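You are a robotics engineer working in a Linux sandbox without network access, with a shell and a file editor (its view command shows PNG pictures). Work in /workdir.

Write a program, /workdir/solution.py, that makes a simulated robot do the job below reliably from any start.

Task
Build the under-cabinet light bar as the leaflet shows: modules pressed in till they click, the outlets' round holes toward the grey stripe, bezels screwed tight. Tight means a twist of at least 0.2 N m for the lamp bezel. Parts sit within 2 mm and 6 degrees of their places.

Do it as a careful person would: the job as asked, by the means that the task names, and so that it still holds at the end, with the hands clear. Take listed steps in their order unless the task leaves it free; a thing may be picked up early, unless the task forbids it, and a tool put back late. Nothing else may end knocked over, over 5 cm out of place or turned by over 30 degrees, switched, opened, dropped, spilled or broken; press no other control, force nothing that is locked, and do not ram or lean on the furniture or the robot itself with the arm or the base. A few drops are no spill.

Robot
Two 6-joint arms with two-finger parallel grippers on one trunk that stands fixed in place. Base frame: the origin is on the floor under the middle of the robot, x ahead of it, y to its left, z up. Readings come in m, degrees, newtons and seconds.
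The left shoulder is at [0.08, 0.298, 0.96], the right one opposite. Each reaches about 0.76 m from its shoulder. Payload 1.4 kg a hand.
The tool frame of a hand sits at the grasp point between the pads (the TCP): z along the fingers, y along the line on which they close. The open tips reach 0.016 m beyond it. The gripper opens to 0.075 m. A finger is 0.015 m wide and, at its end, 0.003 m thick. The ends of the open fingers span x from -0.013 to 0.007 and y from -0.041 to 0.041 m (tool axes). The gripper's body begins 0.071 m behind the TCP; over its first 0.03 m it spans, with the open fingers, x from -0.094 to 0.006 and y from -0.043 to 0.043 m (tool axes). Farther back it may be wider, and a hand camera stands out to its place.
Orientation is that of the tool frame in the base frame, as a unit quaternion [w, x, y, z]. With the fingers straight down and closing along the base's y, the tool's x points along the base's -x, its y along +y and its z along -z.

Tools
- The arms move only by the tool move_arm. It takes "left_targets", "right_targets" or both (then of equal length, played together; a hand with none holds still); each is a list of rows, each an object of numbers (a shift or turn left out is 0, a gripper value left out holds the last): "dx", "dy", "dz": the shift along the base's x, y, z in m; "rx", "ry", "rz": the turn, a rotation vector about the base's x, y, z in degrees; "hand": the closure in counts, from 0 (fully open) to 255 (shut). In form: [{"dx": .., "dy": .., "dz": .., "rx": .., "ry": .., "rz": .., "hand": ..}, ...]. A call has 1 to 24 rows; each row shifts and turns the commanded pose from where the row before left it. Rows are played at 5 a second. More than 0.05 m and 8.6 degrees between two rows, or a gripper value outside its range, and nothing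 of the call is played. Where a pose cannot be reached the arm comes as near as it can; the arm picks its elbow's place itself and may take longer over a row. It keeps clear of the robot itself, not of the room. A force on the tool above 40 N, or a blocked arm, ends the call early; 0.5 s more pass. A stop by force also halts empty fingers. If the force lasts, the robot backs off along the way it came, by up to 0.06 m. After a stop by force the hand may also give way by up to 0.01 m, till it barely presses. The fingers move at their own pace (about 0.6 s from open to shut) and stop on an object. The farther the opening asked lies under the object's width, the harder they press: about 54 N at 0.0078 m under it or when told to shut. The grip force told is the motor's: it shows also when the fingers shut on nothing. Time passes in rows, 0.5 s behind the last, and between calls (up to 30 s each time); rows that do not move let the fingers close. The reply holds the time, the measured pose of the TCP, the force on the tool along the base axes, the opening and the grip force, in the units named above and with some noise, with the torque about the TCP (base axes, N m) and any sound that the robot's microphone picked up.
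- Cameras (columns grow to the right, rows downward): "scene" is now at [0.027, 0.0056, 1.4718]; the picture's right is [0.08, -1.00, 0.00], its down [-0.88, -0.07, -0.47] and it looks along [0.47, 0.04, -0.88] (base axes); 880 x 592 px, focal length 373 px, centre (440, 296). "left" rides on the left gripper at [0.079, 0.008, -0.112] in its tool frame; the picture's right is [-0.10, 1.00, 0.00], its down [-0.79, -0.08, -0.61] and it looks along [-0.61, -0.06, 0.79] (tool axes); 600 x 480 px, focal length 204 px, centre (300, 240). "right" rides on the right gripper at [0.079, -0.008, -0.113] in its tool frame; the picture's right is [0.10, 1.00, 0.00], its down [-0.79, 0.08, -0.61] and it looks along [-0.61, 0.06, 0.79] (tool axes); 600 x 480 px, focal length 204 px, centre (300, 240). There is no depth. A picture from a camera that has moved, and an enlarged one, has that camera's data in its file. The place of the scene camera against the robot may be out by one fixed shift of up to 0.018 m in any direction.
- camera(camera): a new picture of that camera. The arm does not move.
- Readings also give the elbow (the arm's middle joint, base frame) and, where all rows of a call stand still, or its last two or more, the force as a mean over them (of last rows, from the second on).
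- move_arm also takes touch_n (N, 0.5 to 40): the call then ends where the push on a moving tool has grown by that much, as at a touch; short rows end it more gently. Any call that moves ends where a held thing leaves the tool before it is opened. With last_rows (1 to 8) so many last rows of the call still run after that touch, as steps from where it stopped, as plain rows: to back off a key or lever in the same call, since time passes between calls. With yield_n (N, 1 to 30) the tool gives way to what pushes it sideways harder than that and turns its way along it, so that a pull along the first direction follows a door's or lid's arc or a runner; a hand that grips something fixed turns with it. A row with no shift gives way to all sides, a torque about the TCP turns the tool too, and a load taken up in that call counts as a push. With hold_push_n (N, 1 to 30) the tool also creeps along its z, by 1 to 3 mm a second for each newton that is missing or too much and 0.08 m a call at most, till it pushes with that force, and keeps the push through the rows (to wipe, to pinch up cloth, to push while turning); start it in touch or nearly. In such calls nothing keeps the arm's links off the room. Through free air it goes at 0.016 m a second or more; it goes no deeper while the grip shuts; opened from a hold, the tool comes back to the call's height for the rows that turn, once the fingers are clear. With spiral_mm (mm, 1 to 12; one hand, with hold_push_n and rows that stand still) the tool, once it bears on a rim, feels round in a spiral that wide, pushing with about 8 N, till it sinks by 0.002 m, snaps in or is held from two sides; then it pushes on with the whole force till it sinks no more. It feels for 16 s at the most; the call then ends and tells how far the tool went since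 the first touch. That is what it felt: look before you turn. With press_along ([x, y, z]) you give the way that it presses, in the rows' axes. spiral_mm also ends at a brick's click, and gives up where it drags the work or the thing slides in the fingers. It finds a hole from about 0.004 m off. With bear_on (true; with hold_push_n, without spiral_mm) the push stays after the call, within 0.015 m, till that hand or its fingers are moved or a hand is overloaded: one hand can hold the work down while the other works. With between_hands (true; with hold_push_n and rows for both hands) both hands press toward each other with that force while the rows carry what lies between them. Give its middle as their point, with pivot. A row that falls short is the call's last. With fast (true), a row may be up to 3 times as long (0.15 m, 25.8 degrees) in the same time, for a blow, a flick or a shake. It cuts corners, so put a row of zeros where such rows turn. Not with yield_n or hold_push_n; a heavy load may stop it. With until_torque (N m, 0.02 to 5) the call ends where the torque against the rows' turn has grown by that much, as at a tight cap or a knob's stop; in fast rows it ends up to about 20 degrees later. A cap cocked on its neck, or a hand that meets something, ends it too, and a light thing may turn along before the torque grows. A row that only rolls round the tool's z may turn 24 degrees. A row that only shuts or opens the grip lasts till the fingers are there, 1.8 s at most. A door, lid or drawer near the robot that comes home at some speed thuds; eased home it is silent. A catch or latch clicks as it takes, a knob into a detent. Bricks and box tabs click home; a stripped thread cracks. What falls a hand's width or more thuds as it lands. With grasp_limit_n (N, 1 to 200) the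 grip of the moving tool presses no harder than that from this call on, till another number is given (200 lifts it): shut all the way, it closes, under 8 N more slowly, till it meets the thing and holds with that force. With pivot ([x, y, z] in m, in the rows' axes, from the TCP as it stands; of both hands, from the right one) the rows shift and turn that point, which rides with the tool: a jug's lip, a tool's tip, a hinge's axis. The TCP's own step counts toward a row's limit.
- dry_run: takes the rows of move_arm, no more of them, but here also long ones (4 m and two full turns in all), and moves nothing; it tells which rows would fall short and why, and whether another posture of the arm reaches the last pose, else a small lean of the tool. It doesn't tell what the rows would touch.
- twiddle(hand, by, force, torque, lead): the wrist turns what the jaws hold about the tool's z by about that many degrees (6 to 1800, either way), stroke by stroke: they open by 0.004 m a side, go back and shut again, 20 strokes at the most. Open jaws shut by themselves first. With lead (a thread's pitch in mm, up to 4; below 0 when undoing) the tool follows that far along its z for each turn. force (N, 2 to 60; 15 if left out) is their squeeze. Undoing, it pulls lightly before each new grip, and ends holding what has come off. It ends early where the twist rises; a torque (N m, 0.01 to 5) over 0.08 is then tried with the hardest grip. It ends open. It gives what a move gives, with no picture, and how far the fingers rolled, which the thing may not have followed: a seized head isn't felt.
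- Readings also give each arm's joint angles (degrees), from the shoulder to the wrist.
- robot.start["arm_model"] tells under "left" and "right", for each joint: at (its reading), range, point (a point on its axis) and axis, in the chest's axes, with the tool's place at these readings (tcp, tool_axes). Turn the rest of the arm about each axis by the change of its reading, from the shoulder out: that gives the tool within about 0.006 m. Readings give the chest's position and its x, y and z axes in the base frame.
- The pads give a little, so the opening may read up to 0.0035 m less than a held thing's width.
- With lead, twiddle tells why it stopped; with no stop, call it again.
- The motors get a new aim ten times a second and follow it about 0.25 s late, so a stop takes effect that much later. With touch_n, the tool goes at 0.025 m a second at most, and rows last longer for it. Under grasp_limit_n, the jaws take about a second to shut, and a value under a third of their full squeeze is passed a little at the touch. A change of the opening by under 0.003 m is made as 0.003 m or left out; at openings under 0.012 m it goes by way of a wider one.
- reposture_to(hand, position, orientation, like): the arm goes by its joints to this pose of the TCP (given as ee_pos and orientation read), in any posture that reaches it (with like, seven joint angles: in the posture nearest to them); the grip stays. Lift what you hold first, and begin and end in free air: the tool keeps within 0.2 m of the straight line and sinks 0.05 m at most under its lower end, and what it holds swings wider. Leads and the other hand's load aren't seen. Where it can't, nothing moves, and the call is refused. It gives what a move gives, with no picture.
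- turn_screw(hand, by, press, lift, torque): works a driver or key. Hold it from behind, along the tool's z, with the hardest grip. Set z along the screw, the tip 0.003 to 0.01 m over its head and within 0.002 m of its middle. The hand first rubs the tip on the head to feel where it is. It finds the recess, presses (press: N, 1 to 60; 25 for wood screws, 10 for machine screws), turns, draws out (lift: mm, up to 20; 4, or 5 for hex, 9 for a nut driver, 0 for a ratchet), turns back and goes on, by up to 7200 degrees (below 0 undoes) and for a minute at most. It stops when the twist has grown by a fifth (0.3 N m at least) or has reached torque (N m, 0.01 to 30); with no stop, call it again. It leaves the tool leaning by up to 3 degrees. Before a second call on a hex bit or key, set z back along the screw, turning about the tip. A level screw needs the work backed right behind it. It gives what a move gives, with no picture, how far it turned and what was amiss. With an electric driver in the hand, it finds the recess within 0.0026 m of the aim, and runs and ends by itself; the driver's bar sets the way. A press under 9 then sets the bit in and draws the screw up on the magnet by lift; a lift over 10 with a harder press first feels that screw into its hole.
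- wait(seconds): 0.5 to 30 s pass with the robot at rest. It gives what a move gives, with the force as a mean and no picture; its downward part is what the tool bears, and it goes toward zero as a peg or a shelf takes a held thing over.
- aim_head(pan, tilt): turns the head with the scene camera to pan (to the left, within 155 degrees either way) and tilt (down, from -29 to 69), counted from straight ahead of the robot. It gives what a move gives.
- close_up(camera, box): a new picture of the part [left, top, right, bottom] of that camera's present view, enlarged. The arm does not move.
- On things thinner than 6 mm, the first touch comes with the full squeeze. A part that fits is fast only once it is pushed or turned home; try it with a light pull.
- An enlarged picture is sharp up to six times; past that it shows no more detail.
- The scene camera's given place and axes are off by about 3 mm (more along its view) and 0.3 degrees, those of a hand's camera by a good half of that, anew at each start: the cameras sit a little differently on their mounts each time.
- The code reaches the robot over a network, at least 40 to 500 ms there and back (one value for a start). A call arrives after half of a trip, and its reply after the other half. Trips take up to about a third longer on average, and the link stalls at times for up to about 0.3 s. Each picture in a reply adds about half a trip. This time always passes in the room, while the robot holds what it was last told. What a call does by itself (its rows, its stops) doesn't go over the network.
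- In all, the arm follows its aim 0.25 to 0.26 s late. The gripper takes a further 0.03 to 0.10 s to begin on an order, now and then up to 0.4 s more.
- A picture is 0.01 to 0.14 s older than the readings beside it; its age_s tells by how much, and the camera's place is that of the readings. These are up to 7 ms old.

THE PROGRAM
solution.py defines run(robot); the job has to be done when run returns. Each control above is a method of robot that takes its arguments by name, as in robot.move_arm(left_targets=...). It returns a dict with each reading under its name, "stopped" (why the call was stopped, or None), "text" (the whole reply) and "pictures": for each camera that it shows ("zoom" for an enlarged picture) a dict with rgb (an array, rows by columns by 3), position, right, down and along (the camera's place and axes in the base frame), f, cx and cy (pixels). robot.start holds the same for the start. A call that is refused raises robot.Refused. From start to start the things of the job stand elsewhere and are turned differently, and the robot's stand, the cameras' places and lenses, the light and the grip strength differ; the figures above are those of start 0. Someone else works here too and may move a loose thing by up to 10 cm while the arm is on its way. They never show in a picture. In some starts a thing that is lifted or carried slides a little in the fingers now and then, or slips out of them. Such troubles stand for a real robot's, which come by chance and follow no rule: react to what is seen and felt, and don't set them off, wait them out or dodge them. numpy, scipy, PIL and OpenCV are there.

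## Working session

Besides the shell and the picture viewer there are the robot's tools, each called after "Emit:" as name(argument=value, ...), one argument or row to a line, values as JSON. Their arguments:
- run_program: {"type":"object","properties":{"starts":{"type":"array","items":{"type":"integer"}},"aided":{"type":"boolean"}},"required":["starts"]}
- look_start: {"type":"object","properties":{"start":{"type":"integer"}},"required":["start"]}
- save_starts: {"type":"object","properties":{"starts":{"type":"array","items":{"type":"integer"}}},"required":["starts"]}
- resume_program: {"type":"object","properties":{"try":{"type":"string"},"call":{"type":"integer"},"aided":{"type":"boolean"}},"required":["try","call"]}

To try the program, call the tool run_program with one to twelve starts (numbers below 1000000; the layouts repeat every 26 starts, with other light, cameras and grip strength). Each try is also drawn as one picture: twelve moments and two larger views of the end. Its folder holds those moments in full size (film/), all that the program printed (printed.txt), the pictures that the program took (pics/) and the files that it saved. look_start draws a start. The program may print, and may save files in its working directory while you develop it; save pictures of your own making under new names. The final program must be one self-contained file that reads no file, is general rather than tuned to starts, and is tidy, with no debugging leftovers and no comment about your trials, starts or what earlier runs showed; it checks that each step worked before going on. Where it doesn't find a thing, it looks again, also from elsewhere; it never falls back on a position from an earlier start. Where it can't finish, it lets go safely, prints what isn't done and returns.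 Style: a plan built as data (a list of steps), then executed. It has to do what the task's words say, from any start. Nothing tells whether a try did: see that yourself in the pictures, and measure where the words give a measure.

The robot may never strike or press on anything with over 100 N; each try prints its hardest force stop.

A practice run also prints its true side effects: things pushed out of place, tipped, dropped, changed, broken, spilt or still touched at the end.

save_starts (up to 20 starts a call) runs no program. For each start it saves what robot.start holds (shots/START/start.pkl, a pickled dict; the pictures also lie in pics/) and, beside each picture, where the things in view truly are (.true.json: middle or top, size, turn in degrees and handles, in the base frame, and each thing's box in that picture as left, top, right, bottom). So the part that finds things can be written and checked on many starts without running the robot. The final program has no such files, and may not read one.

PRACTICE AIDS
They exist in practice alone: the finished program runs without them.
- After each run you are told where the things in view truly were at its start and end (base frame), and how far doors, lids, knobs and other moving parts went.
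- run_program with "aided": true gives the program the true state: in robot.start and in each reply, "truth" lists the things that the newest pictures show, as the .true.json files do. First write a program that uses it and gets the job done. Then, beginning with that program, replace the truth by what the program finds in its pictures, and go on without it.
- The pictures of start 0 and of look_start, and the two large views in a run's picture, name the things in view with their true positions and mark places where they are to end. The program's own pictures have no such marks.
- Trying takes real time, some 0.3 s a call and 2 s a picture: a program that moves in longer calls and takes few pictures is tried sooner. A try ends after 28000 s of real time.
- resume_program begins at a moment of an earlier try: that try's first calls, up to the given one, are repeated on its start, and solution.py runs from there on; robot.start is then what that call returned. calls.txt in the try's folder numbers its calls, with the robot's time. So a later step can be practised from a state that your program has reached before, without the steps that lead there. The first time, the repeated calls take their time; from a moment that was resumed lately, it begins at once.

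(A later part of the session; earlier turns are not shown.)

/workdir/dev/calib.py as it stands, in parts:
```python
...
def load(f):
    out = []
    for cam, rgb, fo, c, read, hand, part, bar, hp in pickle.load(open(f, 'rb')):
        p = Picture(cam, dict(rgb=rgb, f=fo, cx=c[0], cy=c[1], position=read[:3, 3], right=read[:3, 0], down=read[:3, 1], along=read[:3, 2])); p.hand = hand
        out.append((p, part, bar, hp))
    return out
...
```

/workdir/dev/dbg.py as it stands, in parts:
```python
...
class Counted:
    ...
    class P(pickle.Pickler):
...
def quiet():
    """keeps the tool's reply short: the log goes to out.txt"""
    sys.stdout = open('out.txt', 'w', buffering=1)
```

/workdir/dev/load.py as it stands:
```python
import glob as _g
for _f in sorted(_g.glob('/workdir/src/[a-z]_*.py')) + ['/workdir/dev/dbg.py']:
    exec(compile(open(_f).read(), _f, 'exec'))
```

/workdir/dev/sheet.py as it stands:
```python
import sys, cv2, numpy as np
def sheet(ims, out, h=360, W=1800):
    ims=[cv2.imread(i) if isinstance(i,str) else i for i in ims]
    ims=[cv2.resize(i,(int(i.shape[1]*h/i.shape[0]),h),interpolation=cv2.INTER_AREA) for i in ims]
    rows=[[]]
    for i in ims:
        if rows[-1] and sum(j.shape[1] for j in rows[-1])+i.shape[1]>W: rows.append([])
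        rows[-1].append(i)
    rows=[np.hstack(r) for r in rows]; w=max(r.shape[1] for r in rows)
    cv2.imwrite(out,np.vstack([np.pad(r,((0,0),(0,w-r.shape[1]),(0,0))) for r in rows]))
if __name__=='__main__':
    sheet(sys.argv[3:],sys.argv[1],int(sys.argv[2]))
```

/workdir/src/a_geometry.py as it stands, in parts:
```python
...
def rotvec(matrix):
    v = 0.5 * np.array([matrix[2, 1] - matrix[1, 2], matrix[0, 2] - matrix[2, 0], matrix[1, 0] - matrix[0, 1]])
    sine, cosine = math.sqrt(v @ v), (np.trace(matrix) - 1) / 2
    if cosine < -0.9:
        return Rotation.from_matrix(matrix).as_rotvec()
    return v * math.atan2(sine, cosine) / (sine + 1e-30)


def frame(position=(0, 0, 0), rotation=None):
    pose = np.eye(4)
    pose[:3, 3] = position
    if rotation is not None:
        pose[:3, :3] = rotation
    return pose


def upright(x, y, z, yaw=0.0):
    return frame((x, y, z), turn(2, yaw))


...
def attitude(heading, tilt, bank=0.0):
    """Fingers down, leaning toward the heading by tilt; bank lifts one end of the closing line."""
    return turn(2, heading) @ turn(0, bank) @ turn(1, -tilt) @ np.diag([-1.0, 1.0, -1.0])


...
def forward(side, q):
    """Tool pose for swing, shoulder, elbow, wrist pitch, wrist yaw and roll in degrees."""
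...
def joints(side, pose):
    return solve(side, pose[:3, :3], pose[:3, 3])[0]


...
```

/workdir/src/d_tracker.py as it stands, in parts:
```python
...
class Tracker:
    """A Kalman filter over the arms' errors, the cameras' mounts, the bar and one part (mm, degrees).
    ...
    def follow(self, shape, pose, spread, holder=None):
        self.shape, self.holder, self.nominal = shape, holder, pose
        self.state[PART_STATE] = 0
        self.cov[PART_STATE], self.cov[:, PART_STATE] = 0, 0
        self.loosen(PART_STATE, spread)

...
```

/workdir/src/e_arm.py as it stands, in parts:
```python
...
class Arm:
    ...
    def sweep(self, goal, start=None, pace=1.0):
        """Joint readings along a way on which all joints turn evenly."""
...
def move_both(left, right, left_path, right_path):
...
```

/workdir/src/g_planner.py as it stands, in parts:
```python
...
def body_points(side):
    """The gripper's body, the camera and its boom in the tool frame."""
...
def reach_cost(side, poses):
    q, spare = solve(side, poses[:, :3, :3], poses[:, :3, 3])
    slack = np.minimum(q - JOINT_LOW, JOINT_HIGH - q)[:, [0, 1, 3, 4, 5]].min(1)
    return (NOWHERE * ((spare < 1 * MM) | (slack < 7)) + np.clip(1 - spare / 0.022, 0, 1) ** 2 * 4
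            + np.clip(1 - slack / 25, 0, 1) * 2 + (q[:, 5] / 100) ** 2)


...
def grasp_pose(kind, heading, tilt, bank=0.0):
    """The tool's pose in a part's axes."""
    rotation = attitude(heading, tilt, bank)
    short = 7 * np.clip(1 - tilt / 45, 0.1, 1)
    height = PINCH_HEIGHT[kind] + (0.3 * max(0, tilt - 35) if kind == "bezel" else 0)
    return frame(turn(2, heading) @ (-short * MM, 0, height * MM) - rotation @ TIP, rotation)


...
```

Emit:
run_program(
  starts=[0,1,2,7],
)

```text
start 0: the program ran to its end; ended at 145 s after 71 calls; force stops 0; side effects: none; picture: runs/026_start0/film.png
truly, at the start (base frame, m): reflector middle [0.64, 0.439, 0.746], turned 83.0 degrees; frosted lens middle [0.233, -0.004, 0.746], turned -53.0 degrees; reflector middle [0.545, 0.397, 0.746], turned 177.0 degrees; frosted lens middle [0.401, 0.008, 0.746], turned 61.0 degrees; reflector middle [0.423, -0.074, 0.746], turned 30.0 degrees; frosted lens middle [0.473, -0.243, 0.746], turned -138.0 degrees; end cover middle [0.666, -0.216, 0.755], turned 18.0 degrees; end cover middle [0.319, 0.384, 0.755], turned -103.0 degrees; lamp module middle [0.428, 0.439, 0.75], turned 69.0 degrees; lamp bezel middle [0.645, 0.313, 0.759], turned -62.0 degrees; lamp module middle [0.445, 0.112, 0.75], turned 93.0 degrees; lamp bezel middle [0.359, 0.244, 0.759], turned 144.0 degrees; lamp module middle [0.641, 0.231, 0.75], turned 41.0 degrees; lamp bezel middle [0.645, 0.058, 0.759], turned -21.0 degrees; outlet module middle [0.569, -0.187, 0.756], turned -15.0 degrees; outlet module middle [0.433, -0.147, 0.756], turned -127.0 degrees
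truly, at the end (base frame, m): reflector middle [0.64, 0.439, 0.746], turned 83.0 degrees; frosted lens middle [0.233, -0.004, 0.746], turned -53.0 degrees; reflector middle [0.545, 0.397, 0.746], turned 177.0 degrees; frosted lens middle [0.401, 0.008, 0.746], turned 61.0 degrees; reflector middle [0.423, -0.074, 0.746], turned 30.0 degrees; frosted lens middle [0.473, -0.243, 0.746], turned -138.0 degrees; end cover middle [0.666, -0.216, 0.755], turned 18.0 degrees; end cover middle [0.266, 0.292, 0.755], turned 0.0 degrees; lamp module middle [0.428, 0.439, 0.75], turned 69.0 degrees; lamp bezel middle [0.645, 0.313, 0.759], turned -62.0 degrees; lamp module middle [0.445, 0.112, 0.75], turned 93.0 degrees; lamp bezel middle [0.359, 0.244, 0.759], turned 144.0 degrees; lamp module middle [0.641, 0.231, 0.75], turned 41.0 degrees; lamp bezel middle [0.645, 0.058, 0.759], turned -21.0 degrees; outlet module middle [0.569, -0.187, 0.756], turned -15.0 degrees; outlet module middle [0.433, -0.147, 0.756], turned -127.0 degrees

start 1: the program ran to its end; ended at 320 s after 179 calls; force stops 0; side effects: none; picture: runs/026_start1/film.png
truly, at the start (base frame, m): reflector middle [0.427, 0.264, 0.746], turned -72.0 degrees; frosted lens middle [0.337, -0.138, 0.746], turned -119.0 degrees; reflector middle [0.622, 0.212, 0.746], turned 98.0 degrees; frosted lens middle [0.317, -0.206, 0.746], turned -95.0 degrees; reflector middle [0.581, -0.207, 0.746], turned 59.0 degrees; frosted lens middle [0.415, -0.195, 0.746], turned -36.0 degrees; end cover middle [0.312, 0.017, 0.755], turned 107.0 degrees; end cover middle [0.637, 0.263, 0.755], turned 91.0 degrees; lamp module middle [0.361, -0.04, 0.75], turned -91.0 degrees; lamp bezel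 middle [0.629, 0.144, 0.759], turned 2.0 degrees; lamp module middle [0.384, 0.101, 0.75], turned -170.0 degrees; lamp bezel middle [0.342, 0.264, 0.759], turned 133.0 degrees; lamp module middle [0.493, 0.352, 0.75], turned 146.0 degrees; lamp bezel middle [0.596, 0.388, 0.759], turned 149.0 degrees; outlet module middle [0.428, 0.032, 0.756], turned -33.0 degrees; outlet module middle [0.663, -0.23, 0.756], turned 78.0 degrees
truly, at the end (base frame, m): reflector middle [0.427, 0.264, 0.746], turned -72.0 degrees; frosted lens middle [0.337, -0.138, 0.746], turned -119.0 degrees; reflector middle [0.622, 0.212, 0.746], turned 98.0 degrees; frosted lens middle [0.317, -0.206, 0.746], turned -95.0 degrees; reflector middle [0.581, -0.207, 0.746], turned 59.0 degrees; frosted lens middle [0.415, -0.195, 0.746], turned -36.0 degrees; end cover middle [0.524, -0.153, 0.758], turned -90.0 degrees; lamp module middle [0.361, -0.04, 0.75], turned -91.0 degrees; lamp bezel middle [0.629, 0.144, 0.759], turned 2.0 degrees; lamp module middle [0.384, 0.101, 0.75], turned -170.0 degrees; lamp bezel middle [0.342, 0.264, 0.759], turned 133.0 degrees; outlet module middle [0.432, -0.031, 0.756], turned -35.0 degrees; outlet module middle [0.663, -0.23, 0.756], turned 78.0 degrees; charger module middle [0.485, -0.262, 0.756], turned 95.0 degrees; switch module middle [0.615, 0.059, 0.756], turned -159.0 degrees; light bar housing middle [0.526, 0.07, 0.761], turned -90.0 degrees

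start 2: the program ran to its end; ended at 306 s after 225 calls; force stops 0; side effects: lb end1 is still touched; picture: runs/026_start2/film.png
truly, at the start (base frame, m): reflector middle [0.409, 0.112, 0.746], turned 146.0 degrees; frosted lens middle [0.334, 0.121, 0.746], turned 175.0 degrees; reflector middle [0.348, 0.378, 0.746], turned -11.0 degrees; frosted lens middle [0.689, -0.333, 0.746], turned -129.0 degrees; reflector middle [0.635, -0.1, 0.746], turned -156.0 degrees; frosted lens middle [0.526, -0.29, 0.746], turned 104.0 degrees; end cover middle [0.352, -0.298, 0.755], turned 178.0 degrees; end cover middle [0.609, 0.316, 0.755], turned -180.0 degrees; lamp module middle [0.296, 0.295, 0.75], turned -118.0 degrees; lamp bezel middle [0.64, 0.16, 0.759], turned 173.0 degrees; lamp module middle [0.439, 0.259, 0.75], turned -12.0 degrees; lamp bezel middle [0.302, 0.031, 0.759], turned 91.0 degrees; lamp module middle [0.478, 0.332, 0.75], turned 26.0 degrees; lamp bezel middle [0.629, 0.018, 0.759], turned -9.0 degrees; outlet module middle [0.411, -0.03, 0.756], turned -103.0 degrees; outlet module middle [0.636, -0.192, 0.756], turned 151.0 degrees
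truly, at the end (base frame, m): reflector middle [0.409, 0.112, 0.746], turned 146.0 degrees; frosted lens middle [0.334, 0.121, 0.746], turned 175.0 degrees; reflector middle [0.348, 0.378, 0.746], turned -11.0 degrees; frosted lens middle [0.689, -0.333, 0.746], turned -129.0 degrees; reflector middle [0.635, -0.1, 0.746], turned -156.0 degrees; frosted lens middle [0.526, -0.29, 0.746], turned 104.0 degrees; end cover middle [0.352, -0.298, 0.755], turned 178.0 degrees; end cover middle [0.541, 0.242, 0.788], turned -90.0 degrees; lamp module middle [0.296, 0.295, 0.75], turned -118.0 degrees; lamp bezel middle [0.64, 0.16, 0.759], turned 173.0 degrees; lamp module middle [0.439, 0.259, 0.75], turned -12.0 degrees; lamp bezel middle [0.302, 0.031, 0.759], turned 91.0 degrees; lamp module middle [0.478, 0.332, 0.75], turned 26.0 degrees; lamp bezel middle [0.629, 0.018, 0.759], turned -9.0 degrees; outlet module middle [0.411, -0.03, 0.756], turned -103.0 degrees; outlet module middle [0.636, -0.192, 0.756], turned 151.0 degrees

start 7: the program ran to its end; ended at 291 s after 181 calls; force stops 0; side effects: none; picture: runs/026_start7/film.png
truly, at the start (base frame, m): reflector middle [0.476, 0.081, 0.746], turned 25.0 degrees; frosted lens middle [0.349, -0.135, 0.746], turned 8.0 degrees; reflector middle [0.425, -0.113, 0.746], turned 3.0 degrees; frosted lens middle [0.497, -0.157, 0.746], turned 99.0 degrees; reflector middle [0.428, 0.189, 0.746], turned 104.0 degrees; frosted lens middle [0.362, -0.262, 0.746], turned 127.0 degrees; end cover middle [0.452, -0.385, 0.755], turned 106.0 degrees; end cover middle [0.704, 0.297, 0.755], turned -39.0 degrees; lamp module middle [0.324, 0.057, 0.75], turned -15.0 degrees; lamp bezel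 middle [0.329, 0.22, 0.759], turned 154.0 degrees; lamp module middle [0.365, -0.021, 0.75], turned -160.0 degrees; lamp bezel middle [0.701, 0.186, 0.759], turned -90.0 degrees; lamp module middle [0.542, 0.246, 0.75], turned 14.0 degrees; lamp bezel middle [0.686, -0.021, 0.759], turned 90.0 degrees; outlet module middle [0.464, -0.043, 0.756], turned -128.0 degrees; outlet module middle [0.694, -0.31, 0.756], turned -16.0 degrees
truly, at the end (base frame, m): reflector middle [0.476, 0.081, 0.746], turned 25.0 degrees; frosted lens middle [0.349, -0.135, 0.746], turned 8.0 degrees; reflector middle [0.425, -0.113, 0.746], turned 3.0 degrees; frosted lens middle [0.497, -0.157, 0.746], turned 99.0 degrees; reflector middle [0.428, 0.189, 0.746], turned 104.0 degrees; frosted lens middle [0.362, -0.262, 0.746], turned 127.0 degrees; end cover middle [0.258, -0.264, 0.755], turned -1.0 degrees; end cover middle [0.574, 0.193, 0.758], turned 90.0 degrees; lamp module middle [0.324, 0.057, 0.75], turned -15.0 degrees; lamp bezel middle [0.329, 0.22, 0.759], turned 154.0 degrees; lamp module middle [0.365, -0.021, 0.75], turned -160.0 degrees; lamp bezel middle [0.701, 0.186, 0.759], turned -90.0 degrees; lamp module middle [0.542, 0.246, 0.75], turned 14.0 degrees; lamp bezel middle [0.686, -0.021, 0.759], turned 90.0 degrees; outlet module middle [0.464, -0.043, 0.756], turned -128.0 degrees; outlet module middle [0.694, -0.31, 0.756], turned -16.0 degrees
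```

```bash
cd /workdir; cut -c1-200 runs/026_start1/out.txt; echo; tail -22 runs/026_start0/out.txt | cut -c1-200
```

```text
  22 calibrated {'left': np.int64(6), 'right': np.int64(6)} [521.8  80.8   1.4] [ -5.3  -0.7 -10.3   0.2  -0.2  -1.1]
  29 head: bar 0.94 [521.8  80.4   1.4] (np.float64(0.5222782246055666), np.float64(0.08148554511299881), np.float64(1.0))
  29 survey 18 cover(309,24)? cover(628,275) outlet(666,-218) outlet(425,41) usb(488,-253) switch(611,71) lamp(484,362) lamp(381,109) lamp(359,-31) reflector(583,-196) reflector(419,272) reflector(615
  29 CKPT 0 t=44
  29 ===== left end cover
  29 choose cover [628.6 275.2   1.8] left [ 0.4 36.   0.  24.   0. ]
  33   look 0.50 [ 2.3  1.8 -0.   0.   0.   1. ] bar 0.94 [520.   81.    1.5]
  33   sighted cover [ 2.3  1.8 -0.   0.   0.   1. ] facing 0.00
  33   settle [-8.1 -7.2 16.3]
  34   settle [5.1 0.8 3.2]
  35   settle [2.9 3.1 2.2]
  36   settle [-0.4  2.8 -0.6]
  39   look 0.85 [0.5 2.  0.  0.  0.  1.2]
  39   settle [-0.2  3.6 -0.8]
  40   settle [-2.8  3.4 -5.9]
  41   settle [-2.3  3.2 -5. ]
  42   settle [-0.5  3.6  0. ]
  44   shut 14.8
  46   look 0.74 [-2.3  0.9 -0.3  0.4  0.7  0.3]
  46   mount cost 0.5 held [-4.3 -0.6  1.   0.5 -1.2  0.1]
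  51   look 0.80 [-1.8  0.7 -0.6  0.2  0.2  0.5] bar 0.84 [520.4  82.9   1.5]
  52   settle [-5.4  0.6 -1.6]
  53   settle [-1.3  1.  -1.5]
  54   hugged   [-3.7 -2.3 27.3 -0.5 -7.   0.1]
  55   dipped   [-6.2 -1.8 20.9 -0.5 -6.3  0.1] [ 0.  -1.8 -3. ] [-3.7, 1.1, 4.3]
  56   slid     [-3.8 -1.9 20.9 -0.5 -6.5  0.1] [ 1.6 -1.8 -3. ] [-6.6, 1.4, 3.4]
  57   slid     [-2.8 -2.  21.1 -0.5 -6.6  0.1] [ 2.3 -1.7 -3. ] [-7.5, 0.6, 3.4]
  58   slid     [-0.6 -2.2 20.6 -0.5 -7.   0.1] [ 3.  -1.7 -3. ] [-7.6, 1.5, 2.1]
  59   slid     [-0.3 -2.1 20.6 -0.5 -7.   0.1] [ 3.7 -1.7 -3. ] [-6.1, 1.2, 1.8]
  60   slid     [-0.2 -2.1 20.7 -0.5 -7.   0.1] [ 4.4 -1.7 -3. ] [-8.9, 1.5, 2.1]
  61   righted  [ 0.6 -2.2 14.8 -0.4 -0.8  0. ] [ 2.7 -1.7 -3. ] [-9.5, 2.7, 1.0]
  62   sunk     [-1.8 -0.7  6.5 -0.1  0.2  0.2] [ 0.  0. -4.] [-4.1, 0.6, 3.0]
  65   look 0.85 [-2.1  0.9 -0.2  0.6  0.3  0.3] bar 0.82 [520.2  82.1   1.3]
  65   in? [-0.4  0.9  8.7  0.3  0.   0.4]
  70   look 0.79 [-1.7  0.1 -5.2  1.4  0.6 -0.5] bar 0.85 [521.9  82.6   1.4]
  70   sits [-3.9  1.3  3.6  1.6  0.6 -0.1]
  74   look 0.74 [-0.6 -0.1 -4.9  1.3  0.9 -0.3] bar 0.82 [521.9  83.3   1.5]
  74   settle [ 0.4 -0.2 15.6]
  75   settle [0.7 0.1 1.6]
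  79   tips on [0 3] [-1.8  0.8 -0.7]
  80   press 8 [2.3, 0.6, 10.1] [-0.8  0.9 -1.6] False
  81   press 12 [5.1, 0.2, 14.8] [-0.7  0.7 -2.5] False
  82   press 16 [3.4, 0.4, 18.2] [-1.1  0.8 -3.5] False
  83   press 20 [1.0, 0.3, 21.9] [-1.1  0.9 -4.4] False
  84   press 23 [1.3, -0.5, 24.2] [-1.6  1.3 -5.7] False
  85   press 26 [3.6, -0.6, 26.6] [-3.1  1.9 -7.2] False
  86   press 29 [4.1, 0.8, 29.0] [-3.   1.8 -8.1] False
  87   press 32 [5.3, 0.2, 30.5] [ -4.6   1.8 -12. ] False
  91   look 0.86 [ 1.3  1.  14.6  0.3  1.  -0.1] bar 0.84 [520.8  83.1   1.3]
  91   sits [ 1.8  1.2 14.6  0.3  1.   0.1]
  91 CKPT 1 t=156
  91 ===== right end cover
  91 choose cover [309.1  24.6  16.8] right [ 7.1 36.   0.   0.   0. ]
  95   look 0.84 [-0.8 -2.3  0.   0.   0.   2.3] bar 0.88 [520.   83.1   1.3]
  95   sighted cover [-0.8 -2.3  0.   0.   0.   2.3] facing 0.89
  95 choose cover [309.   22.2  19.1] right [ 7.1 36.   0.   0.   0. ]
 101   look 0.55 [0.9 0.7 0.  0.  0.  0. ] bar 0.76 [520.   83.1   1.3]
 101   sighted cover [0.9 0.7 0.  0.  0.  0. ] facing 0.00
 101   settle [-5.  -0.3 14.3]
 102   settle [1.2 0.4 0.1]
 104   look 0.66 [ 1.4  0.6  0.   0.   0.  -0.1]
 104   settle [ 4.2 -0.9 -1.3]
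 105   settle [ 2.9 -2.4 -3.1]
 106   settle [ 0.8 -2.5 -3.5]
 107   settle [ 1.4 -1.8 -1.5]
 108   shut 14.8
 110   look 0.83 [-1.1 -0.6 -0.2  0.1  1.3 -0.2]
 110   mount cost 1005.0 held [-0.3  0.6  0.9  0.1 -1.1 -0.2]
 114   look 0.71 [-1.1 -0.7 -0.  -0.2  1.3 -0.1]
 118   set down [ 1.1 -0.6  1.7 -0.3 -0.3 -0.6]
 119 choose cover [270.2 -63.2 -50.6] right [  0.7  36.  180.   12.    0. ]
 125   look 0.86 [-3.4  1.1  0.   0.   0.  -0.1] bar 0.00 [520.2  83.3   1.3]
 125   sighted cover [-3.4  1.1  0.   0.   0.  -0.1] facing 0.00
 125   settle [-3.7 -2.4 18.1]
 126   settle [-1.2 -0.2 -1.4]
 128   look 0.75 [-3.2  1.1  0.   0.   0.  -0. ]
 128   settle [ 0.1 -0.1 -1.5]
 129   settle [-0.6  0.4 -2.2]
 130   settle [ 0.  -1.3  0.5]
 131   shut 14.8
 133   look 0.77 [ 0.3  0.2 -0.1 -0.6  0.6 -0.2]
 133   mount cost 0.0 held [-1.   0.6 -0.5  0.6  0.6 -0.3]
 138   look 0.66 [ 1.3  1.7  1.   2.2 -0.6  0. ] bar 0.92 [521.2  82.8   1.7]
 139   settle [-0.5 -0.2 -0.8]
 140   hugged   [ 4.7  0.3 27.7 -0.1  6.6 -0. ]
 141   dipped   [-7.   0.  22.9 -0.1 -6.   0.2] [-0.   1.8 -3. ] [-1.0, -3.0, 5.4]
 142   slid     [-5.8  0.  22.8 -0.2 -6.   0.1] [ 1.6  1.8 -3. ] [-9.9, -5.3, 5.9]
 143   slid     [-5.2  0.  23.  -0.2 -6.1  0. ] [ 2.3  1.9 -3. ] [-6.6, -4.0, 5.2]
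 144   slid     [ 0.1  0.1 16.3 -0.4 -7.1 -0. ] [ 3.   1.9 -3. ] [-3.2, -3.5, 1.5]
 145   righted  [-1.2  0.2 10.9 -1.3 -0.3  0.1] [-0.   1.8 -3. ] [-7.8, -4.8, 1.7]
 148   look 0.77 [ 1.1  0.4  1.  -0.5 -0.2 -0.1] bar 0.95 [522.   84.1   1.6]
 148   in? [ 1.2  0.9 10.7 -1.   0.8 -0. ]
 153   look 0.78 [ 0.7  0.2 -7.8  1.  -2.3  0.1] bar 0.92 [522.4  83.5   1.6]
 153   sits [ 2.4  0.4  2.9 -0.  -1.4  0.1]
 157   look 0.79 [ -1.3  -0.1 -11.6   1.3  -0.8   0.1] bar 0.92 [522.   83.5   1.6]
 157   settle [-1.9  3.3 12.1]
 158   settle [0.7 2.6 2.7]
 159   settle [0.2 1.5 0.8]
 163   tips on [180   9] [-1.7  0.3  1.4]
 164   press 8 [-8.4, -3.0, 10.4] [-1.9  1.1  0.5] False
 165   press 12 [-6.5, -2.5, 13.3] [-2.   0.7 -0.3] False
 166   press 16 [-6.6, -2.8, 18.5] [-2.4  1.  -0.8] False
 167   press 20 [-6.1, -2.5, 21.3] [-2.7  0.  -1.1] False
 168   press 23 [-2.8, -0.4, 23.5] [-2.9  0.  -1.5] False
 169   press 26 [-3.9, -1.9, 27.5] [-3.7  0.  -3.1] False
 170   press 29 [-0.9, -0.4, 29.2] [-6.3 -1.  -8. ] False
 171   ** STOP stopped in row 4 (right hand): the arm was blocked (hand on something outside); the commanded pose is now the measured one
 171   press stopped 32 stopped in row 4 (right hand): the arm was blocked (hand on something outside); the commanded pose is now the measured one False
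 174   look 0.82 [1.5 0.3 4.3 0.6 0.4 0.1] bar 0.93 [521.8  84.3   1.8]
 174   sits [ 2.1  1.1  4.3  0.6  0.4 -0.1]
 174 CKPT 2 t=304
 174 ===== first outlet
 174 choose outlet [ 425.5   41.9 -122.6] left [  0.9  56.  180.   12.    0. ]
 179   look 0.10 [-0. -0. -0.  0.  0. -0.] bar 0.93 [520.8  84.6   1.9]
Traceback (most recent call last):
  File "solution.py", line 8, in run
    log('=====', step.name); c.do(step); ckpt(c, str(k + 1))
                             ~~~~^^^^^^
  File "/workdir/src/j_fitter.py", line 230, in do
    arm, seat = self.fetch(step)
                ~~~~~~~~~~^^^^^^
  File "/workdir/src/i_handler.py", line 166, in fetch
    arm = self.take(part, grasp)
  File "/workdir/src/i_handler.py", line 72, in take
    if not self.sight(arm, part):
           ~~~~~~~~~~^^^^^^^^^^^
  File "/workdir/src/i_handler.py", line 34, in sight
    raise Trouble(f"the {part.kind} isn't where it was")
<run_path>.Trouble: the outlet isn't where it was


  55   settle [ 18.9 -27.3   1.4]
  57   settle [ 17.3 -31.8  -0.2]
  59   settle [ 17.8 -31.5   1.9]
  64   look 0.75 [ 3.6  0.7  0.   0.   0.  -0.6]
  64   settle [ 16.6 -40.4  -5.6]
  66   settle [ 17.  -35.7   2.1]
  68   settle [ 21.3 -35.3   3.1]
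  69   settle [ 21.7 -35.5   2.8]
  71   shut 0.0
Traceback (most recent call last):
  File "solution.py", line 8, in run
    log('=====', step.name); c.do(step); ckpt(c, str(k + 1))
                             ~~~~^^^^^^
  File "/workdir/src/j_fitter.py", line 230, in do
    arm, seat = self.fetch(step)
                ~~~~~~~~~~^^^^^^
  File "/workdir/src/i_handler.py", line 166, in fetch
    arm = self.take(part, grasp)
  File "/workdir/src/i_handler.py", line 84, in take
    raise Trouble(f"the fingers didn't get hold of the {kind}")
<run_path>.Trouble: the fingers didn't get hold of the cover
```

```bash
cd /workdir; python dev/sheet.py /tmp/s.png 400 runs/026_start1/fits/{0033,0070,0091,0174}_look.jpg; head -42 runs/026_start0/out.txt | cut -c1-200 | tail -32; python - <<'E'
import pickle
for s in range(13):
    d=pickle.load(open('/workdir/shots/%d/start.pkl'%s,'rb')); print(s,d['chest position'],d['chest axes'][0], d['arm_model']['left']['joints'][0]['point'] if 'joints' in d['arm_model']['left'] else '')
E
```

```text
  36   look 0.73 [ 1.2 -2.6  0.   0.   0.   0.4]
  36   settle [-1.4 -1.3 -0.5]
  37   shut 14.7
  39   look 0.82 [ 1.1 -0.4  0.9 -0.4 -0.5  0.2]
  39   mount cost 1005.4 held [ 2.4 -0.2  2.6  0.4  0.1  0.2]
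  41   look 0.82 [ 1.  -0.5  0.6 -0.7 -0.2  0.3]
  45   set down [-1.7 -3.9  0.4 -1.   0.6  0.5]
  46 choose cover [266.1 295.7 -89.5] left [ 0.7 36.   0.   9.   0. ]
  53   look 0.84 [ 3.6  0.5  0.   0.   0.  -0.6] bar 0.00 [524.3 121.5  -0.1]
  53   sighted cover [ 3.6  0.5  0.   0.   0.  -0.6] facing 1.00
  53   settle [ 15.6 -28.6  13.6]
  55   settle [ 18.9 -27.3   1.4]
  57   settle [ 17.3 -31.8  -0.2]
  59   settle [ 17.8 -31.5   1.9]
  64   look 0.75 [ 3.6  0.7  0.   0.   0.  -0.6]
  64   settle [ 16.6 -40.4  -5.6]
  66   settle [ 17.  -35.7   2.1]
  68   settle [ 21.3 -35.3   3.1]
  69   settle [ 21.7 -35.5   2.8]
  71   shut 0.0
Traceback (most recent call last):
  File "solution.py", line 8, in run
    log('=====', step.name); c.do(step); ckpt(c, str(k + 1))
                             ~~~~^^^^^^
  File "/workdir/src/j_fitter.py", line 230, in do
    arm, seat = self.fetch(step)
                ~~~~~~~~~~^^^^^^
  File "/workdir/src/i_handler.py", line 166, in fetch
    arm = self.take(part, grasp)
  File "/workdir/src/i_handler.py", line 84, in take
    raise Trouble(f"the fingers didn't get hold of the {kind}")
<run_path>.Trouble: the fingers didn't get hold of the cover
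0 [0.0002, -0.0001, 0.96] [1.0, 0.0, 0.0] 
1 [0.0, 0.0001, 0.96] [1.0, 0.0, 0.0] 
2 [-0.0, 0.0001, 0.96] [1.0, 0.0004, 0.0] 
3 [0.0, -0.0001, 0.9601] [1.0, 0.0004, 0.0] 
4 [0.0, 0.0001, 0.9601] [1.0, 0.0, 0.0] 
5 [0.0, -0.0, 0.9601] [1.0, 0.0, 0.0] 
6 [0.0, 0.0, 0.9601] [1.0, 0.0, 0.0] 
7 [0.0, 0.0, 0.9599] [1.0, 0.0004, 0.0] 
8 [-0.0, -0.0, 0.9602] [1.0, 0.0, 0.0] 
9 [-0.0002, 0.0002, 0.9599] [1.0, 0.0004, 0.0] 
10 [-0.0, 0.0002, 0.96] [1.0, 0.0, 0.0] 
11 [0.0, 0.0, 0.9599] [1.0, 0.0, 0.0] 
12 [-0.0001, 0.0001, 0.9597] [1.0, 0.0004, 0.0] 
```

View /tmp/s.png

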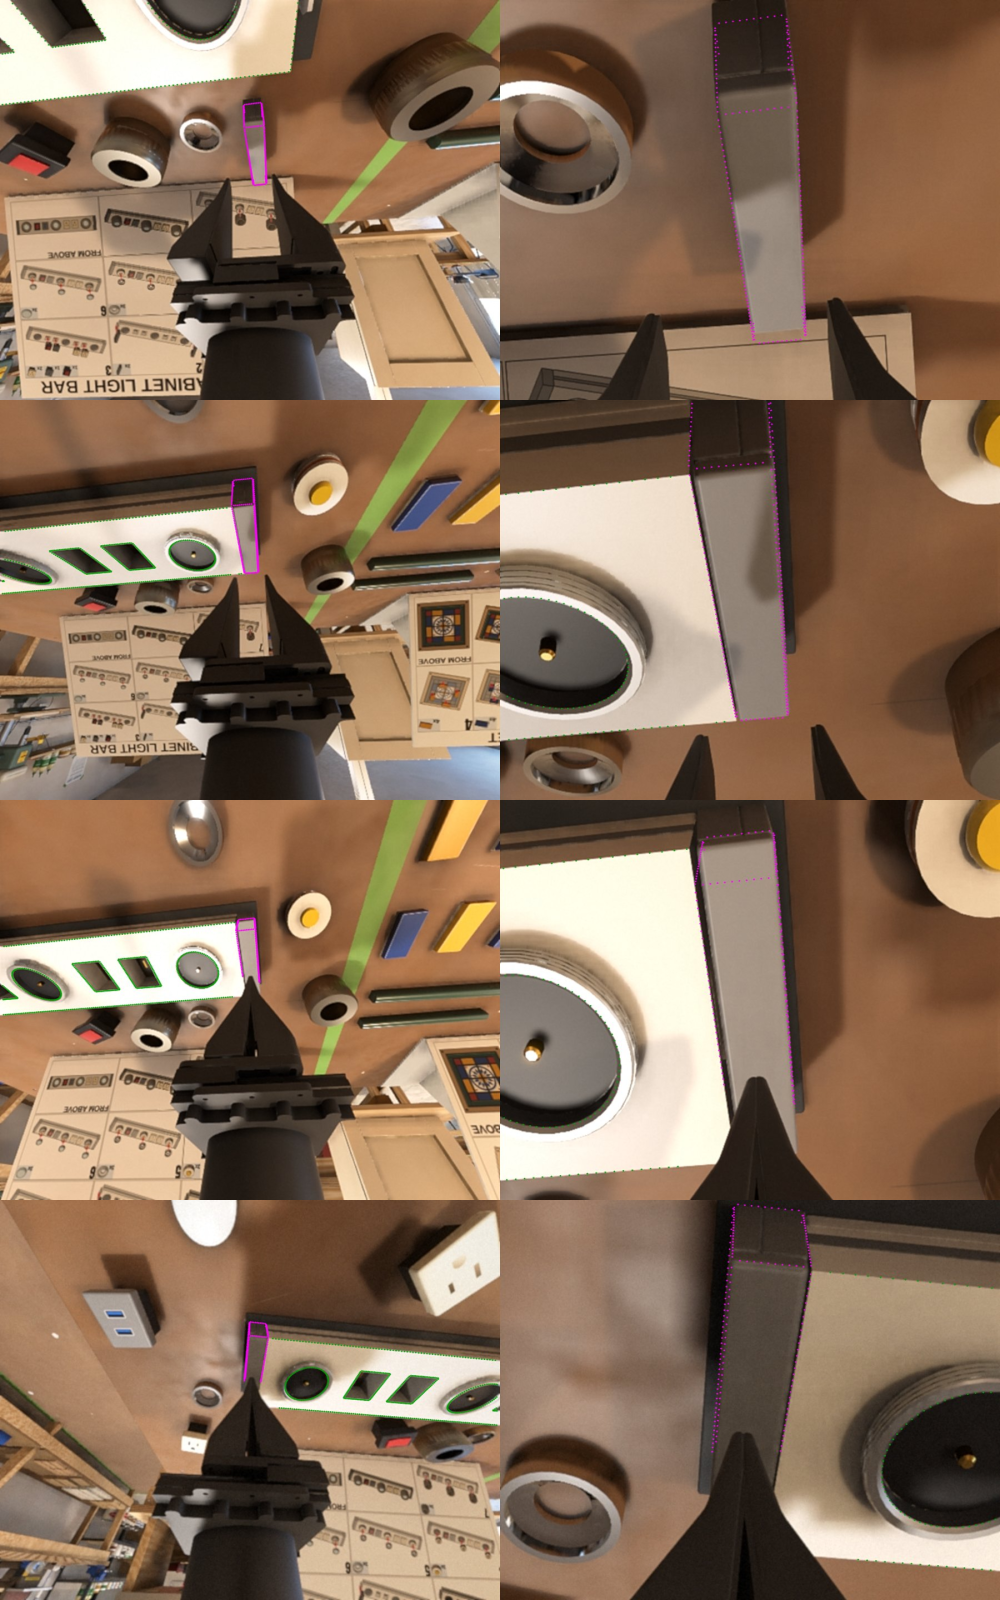

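```bash
cd /workdir; cat > solution.py <<'E'
exec(open('/workdir/dev/load.py').read())
def run(robot):
    quiet()
    tr = Tracker(); A = Arm(robot, tr, 'left'); B = Arm(robot, tr, 'right')
    move_both(A, B, A.sweep(PARK_JOINTS['left']), B.sweep(PARK_JOINTS['right']))
    A.follow(A.sweep(joints('left', frame((0.40, 0.2, 0.86), attitude(0, 10)))))
    a = forward('left', A.aim); out = []; rng = np.random.default_rng(0)
    def probe(b):
        v = np.r_[b[:3, 3] - a[:3, 3], rotvec(b[:3, :3] @ a[:3, :3].T) / DEG]
        return robot.dry_run(left_targets=[dict(zip(("dx", "dy", "dz", "rx", "ry", "rz"), map(float, v)))])
    r = probe(upright(0.266, 0.296, 0.74, -89.5) @ grasp_pose('cover', 0, 9)); print({k: v for k, v in r.items() if k != 'pictures'})
    while len(out) < 900:
        x, y, h, t = rng.uniform(0.2, 0.38), rng.uniform(-0.15, 0.55), rng.uniform(-150, 150), rng.uniform(-12, 40)
        b = upright(x, y, 0.74 + rng.choice([0, 0.05]), h) @ grasp_pose('lamp', 0, t)
        if reach_cost('left', b[None])[0] < NOWHERE: out.append((b, h, t, probe(b)['text']))
    pickle.dump(out, open('probe.pkl', 'wb'))
E
cut -c1-200 runs/026_start2/out.txt | sed -n '5,60p'
```

```text
  29 ===== left end cover
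  29 choose cover [615.9 311.8  90. ] left [  9.5  75.  337.5  18.   -7. ]
  32   look 0.83 [ 0.9 -0.4 -0.   0.   0.  -0.2] bar 0.00 [528.5  15.5  -0.5]
  32   sighted cover [ 0.9 -0.4 -0.   0.   0.  -0.2] facing -0.78
  32 choose cover [616.3 312.7 -90.2] left [  9.5  75.  157.5  18.   -7. ]
  35   look 0.83 [ 1.7  0.4 -0.   0.   0.  -0.3] bar 0.00 [528.5  15.7  -0.5]
  35   sighted cover [ 1.7  0.4 -0.   0.   0.  -0.3] facing -0.03
  35   settle [ 2.9  3.3 16.1]
  36   settle [4.1 0.2 3.1]
  37   settle [ 3.   1.5 -0.4]
  39   look 0.85 [ 2.1  0.7 -0.   0.   0.  -0.2]
  39   settle [3.8 1.7 0.5]
  40   settle [ 3.6  2.8 -1.7]
  41   settle [ 3.4  2.9 -2.8]
  42   settle [ 2.8  3.5 -3.6]
  45   shut 15.0
  47   look 0.80 [ 1.5 -2.  -1.  -3.7 -1.3  0. ]
  47   mount cost 1005.1 held [-4.1  0.5 -0.1  3.6  0.  -1.1]
  51   look 0.75 [ 1.7 -1.9 -0.7 -3.4 -1.5  0. ]
  55   set down [-2.8 -3.8  0.3 -0.7 -0.1  0.2]
  56 choose cover [ 359.3  213.9 -109.8] left [ 0.9 36.   0.   9.   0. ]
  60   look 0.87 [ 3.   0.3 -0.   0.   0.  -0.1] bar 0.89 [528.5  15.7  -0.5]
  60   sighted cover [ 3.   0.3 -0.   0.   0.  -0.1] facing 0.00
  60   settle [-6.  -1.7 16.3]
  61   settle [-2.8  1.6  1. ]
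  63   look 0.83 [ 3.   0.6  0.   0.   0.  -0.1]
  63   settle [-1.4 -1.5 -0.3]
  64   shut 14.7
  66   look 0.91 [ 0.1  0.5 -1.   0.2  0.1 -0.2]
  66   mount cost 0.0 held [ 0.9 -0.3 -0.   0.2 -0.3 -0.3]
  71   look 0.89 [-0.4  0.7 -0.4  0.3  0.9  0.3] bar 0.84 [529.7  15.6  -0.6]
  72   settle [0.9 0.6 2.9]
  73   settle [1.5 0.9 2. ]
  74   settle [ 2.1 -0.5  1.2]
  75   hugged   [-1.  -2.2 29.2 -0.3 -7.6 -0.2]
  76   dipped   [-2.4 -2.  27.7 -0.3 -7.2 -0.2] [-0.  -1.8 -3. ] [-5.1, 3.6, 5.7]
  77   slid     [-1.6 -2.1 27.7 -0.3 -7.3 -0.2] [ 1.6 -1.8 -3. ] [-8.8, 3.0, 6.1]
  78   slid     [-1.3 -2.2 27.8 -0.3 -7.2 -0.2] [ 2.3 -1.8 -3. ] [-9.1, 3.4, 6.9]
  79   slid     [-0.9 -2.2 27.7 -0.2 -7.2 -0.2] [ 3.  -1.8 -3. ] [-10.9, 3.0, 6.8]
  80   slid     [-0.5 -2.3 27.8 -0.3 -7.3 -0.2] [ 3.7 -1.8 -3. ] [-9.6, 2.9, 7.3]
  81   slid     [-0.1 -2.4 27.8 -0.3 -7.3 -0.2] [ 4.4 -1.8 -3. ] [-7.2, 2.7, 6.8]
  82   righted  [ 7.1 -2.2 26.7  0.6 -2.4 -0.3] [ 2.6 -1.8 -3. ] [-11.0, 1.3, 5.6]
  83   sunk     [ 6.1 -0.3 26.4  0.8 -1.7 -0.1] [ 0.  0. -4.] [-5.0, 0.8, 6.4]
  86   look 0.86 [-0.6  0.7 -0.3  0.5  1.1 -0.1] bar 0.81 [530.   14.3  -0.7]
  86   in? [ 4.9  0.7 26.4  1.1 -1.4 -0.5]
  90   look 0.88 [-0.6  0.8 -0.2  0.4  1.3  0.3] bar 0.84 [530.6  15.1  -0.5]
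  91   settle [1.9 0.8 4.5]
  92   settle [1.5 0.4 2.9]
  93   settle [ 0.  -0.2  0.9]
  94   hugged   [-4.5 -1.4 28.  -0.  -7.2 -0.2]
  95   dipped   [-4.7 -1.2 27.4 -0.  -7.1 -0.2] [-0.  -1.8 -3. ] [-6.2, 2.7, 5.3]
  96   slid     [-3.5 -1.1 27.5  0.1 -6.5 -0.2] [ 1.6 -1.8 -3. ] [-10.5, 3.7, 5.7]
  97   slid     [-3.1 -1.3 27.7  0.1 -6.6 -0.2] [ 2.3 -1.8 -3. ] [-10.0, 3.4, 5.0]
  98   slid     [-2.6 -1.5 27.7  0.1 -6.6 -0.2] [ 3.  -1.8 -3. ] [-8.3, 2.7, 5.9]
  99   slid     [ 7.2 -1.6 29.8  0.1 -8.5 -0.1] [ 3.7 -1.8 -3. ] [-9.8, 3.6, 4.3]
 100   righted  [ 7.3 -0.9 26.5  1.  -1.7 -0.2] [-0.  -1.8 -3. ] [-8.7, 3.7, 4.5]
```

Emit:
run_program(
  starts=[0],
)

```text
start 0: the program ran to its end; ended at 148 s after 903 calls; force stops 0; side effects: none; picture: runs/027_start0/film.png
truly, at the start (base frame, m): reflector middle [0.64, 0.439, 0.746], turned 83.0 degrees; frosted lens middle [0.233, -0.004, 0.746], turned -53.0 degrees; reflector middle [0.545, 0.397, 0.746], turned 177.0 degrees; frosted lens middle [0.401, 0.008, 0.746], turned 61.0 degrees; reflector middle [0.423, -0.074, 0.746], turned 30.0 degrees; frosted lens middle [0.473, -0.243, 0.746], turned -138.0 degrees; end cover middle [0.666, -0.216, 0.755], turned 18.0 degrees; end cover middle [0.319, 0.384, 0.755], turned -103.0 degrees; lamp module middle [0.428, 0.439, 0.75], turned 69.0 degrees; lamp bezel middle [0.645, 0.313, 0.759], turned -62.0 degrees; lamp module middle [0.445, 0.112, 0.75], turned 93.0 degrees; lamp bezel middle [0.359, 0.244, 0.759], turned 144.0 degrees; lamp module middle [0.641, 0.231, 0.75], turned 41.0 degrees; lamp bezel middle [0.645, 0.058, 0.759], turned -21.0 degrees; outlet module middle [0.569, -0.187, 0.756], turned -15.0 degrees;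 outlet module middle [0.433, -0.147, 0.756], turned -127.0 degrees
truly, at the end (base frame, m): reflector middle [0.64, 0.439, 0.746], turned 83.0 degrees; frosted lens middle [0.233, -0.004, 0.746], turned -53.0 degrees; reflector middle [0.545, 0.397, 0.746], turned 177.0 degrees; frosted lens middle [0.401, 0.008, 0.746], turned 61.0 degrees; reflector middle [0.423, -0.074, 0.746], turned 30.0 degrees; frosted lens middle [0.473, -0.243, 0.746], turned -138.0 degrees; end cover middle [0.666, -0.216, 0.755], turned 18.0 degrees; end cover middle [0.319, 0.384, 0.755], turned -103.0 degrees; lamp module middle [0.428, 0.439, 0.75], turned 69.0 degrees; lamp bezel middle [0.645, 0.313, 0.759], turned -62.0 degrees; lamp module middle [0.445, 0.112, 0.75], turned 93.0 degrees; lamp bezel middle [0.359, 0.244, 0.759], turned 144.0 degrees; lamp module middle [0.641, 0.231, 0.75], turned 41.0 degrees; lamp bezel middle [0.645, 0.058, 0.759], turned -21.0 degrees; outlet module middle [0.569, -0.187, 0.756], turned -15.0 degrees; outlet module middle [0.433, -0.147, 0.756], turned -127.0 degrees
```

```bash
cd /workdir; cut -c1-900 runs/027_start0/out.txt; python - <<'E'
exec(open('/workdir/dev/load.py').read())
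out=pickle.load(open('runs/027_start0/probe.pkl','rb'))
c=collections.Counter(re.sub(r'[-\d.]+','#',t)[:260] for b,h,ti,t in out)
for k,v in c.most_common(8): print(v,k)
E
python dev/sheet.py /tmp/s.png 400 runs/026_start2/fits/{0032,0071,0086}_look.jpg runs/026_start0/fits/0064_look.jpg
```

```text
{'stopped': None, 'text': 'every row is in reach', 'every row is in reach': ''}
732 every row is in reach
148 left hand would fall short: row # (row #: the arm would meet the robot's body; short by # m and # degrees; no clear posture reaches the last pose from here; it does with the tool turned by [#, #, #] degrees about the base axes)
20 left hand would fall short: row # (row #: the arm would meet the robot's body; short by # m and # degrees; no clear posture reaches the last pose from here)
```

View /tmp/s.png

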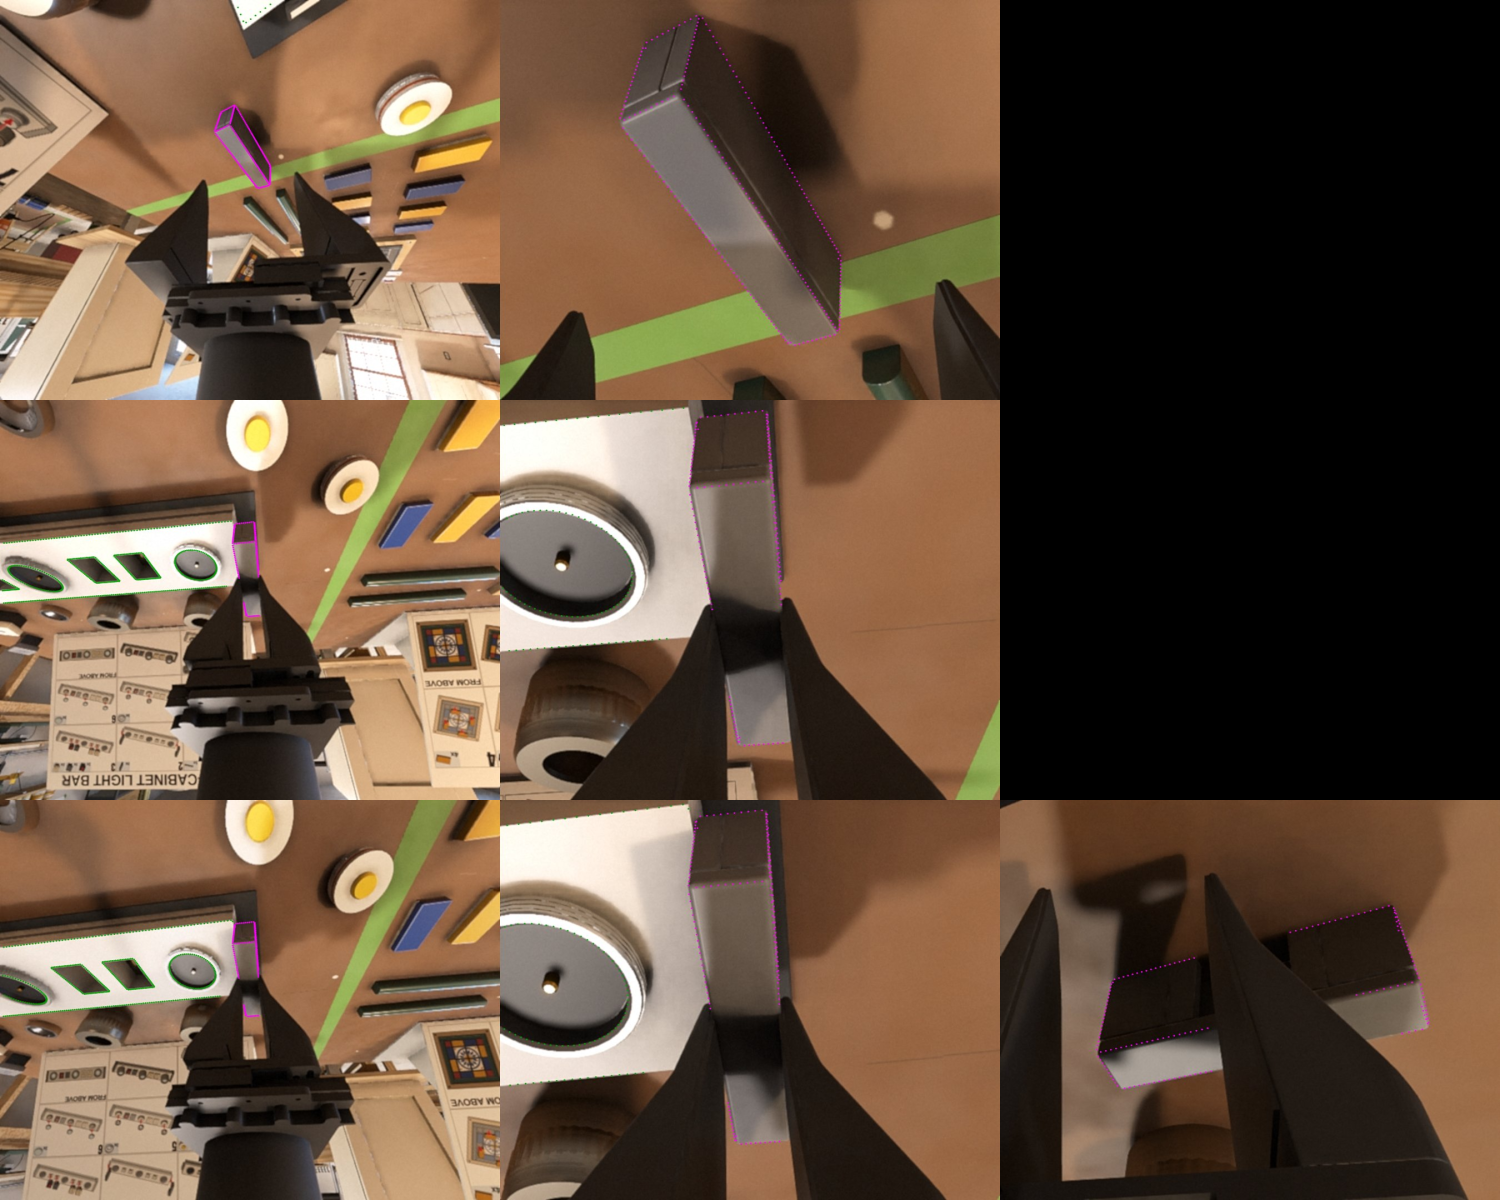

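```bash
cd /workdir; python - <<'E'
exec(open('/workdir/dev/load.py').read())
import matplotlib; matplotlib.use('Agg'); import matplotlib.pyplot as plt
out=pickle.load(open('runs/027_start0/probe.pkl','rb'))
bad=np.array(['short' in t for *_,t in out]); P=np.array([b for b,*_ in out])
bp=body_points('left'); W=bp@P[:,:3,:3].transpose(0,2,1)+P[:,None,:3,3]
cam=W[:,:27]; body=W[:,33:]
wrist=P[:,:3,3]-P[:,:3,:3]@HAND
f,a=plt.subplots(1,3,figsize=(18,6))
a[0].scatter(cam[...,0].min(1),cam[...,1].mean(1),c=bad,s=10,cmap='bwr'); a[1].scatter(cam[...,0].min(1),body[...,0].min(1),c=bad,s=10,cmap='bwr'); a[2].scatter(cam[...,0].min(1),cam[...,2].mean(1),c=bad,s=10,cmap='bwr')
for x in a: x.grid()
plt.tight_layout(); plt.savefig('/tmp/s.png',dpi=80)
E
```

```text
Traceback (most recent call last):
  File "<stdin>", line 2, in <module>
ModuleNotFoundError: No module named 'matplotlib'
```

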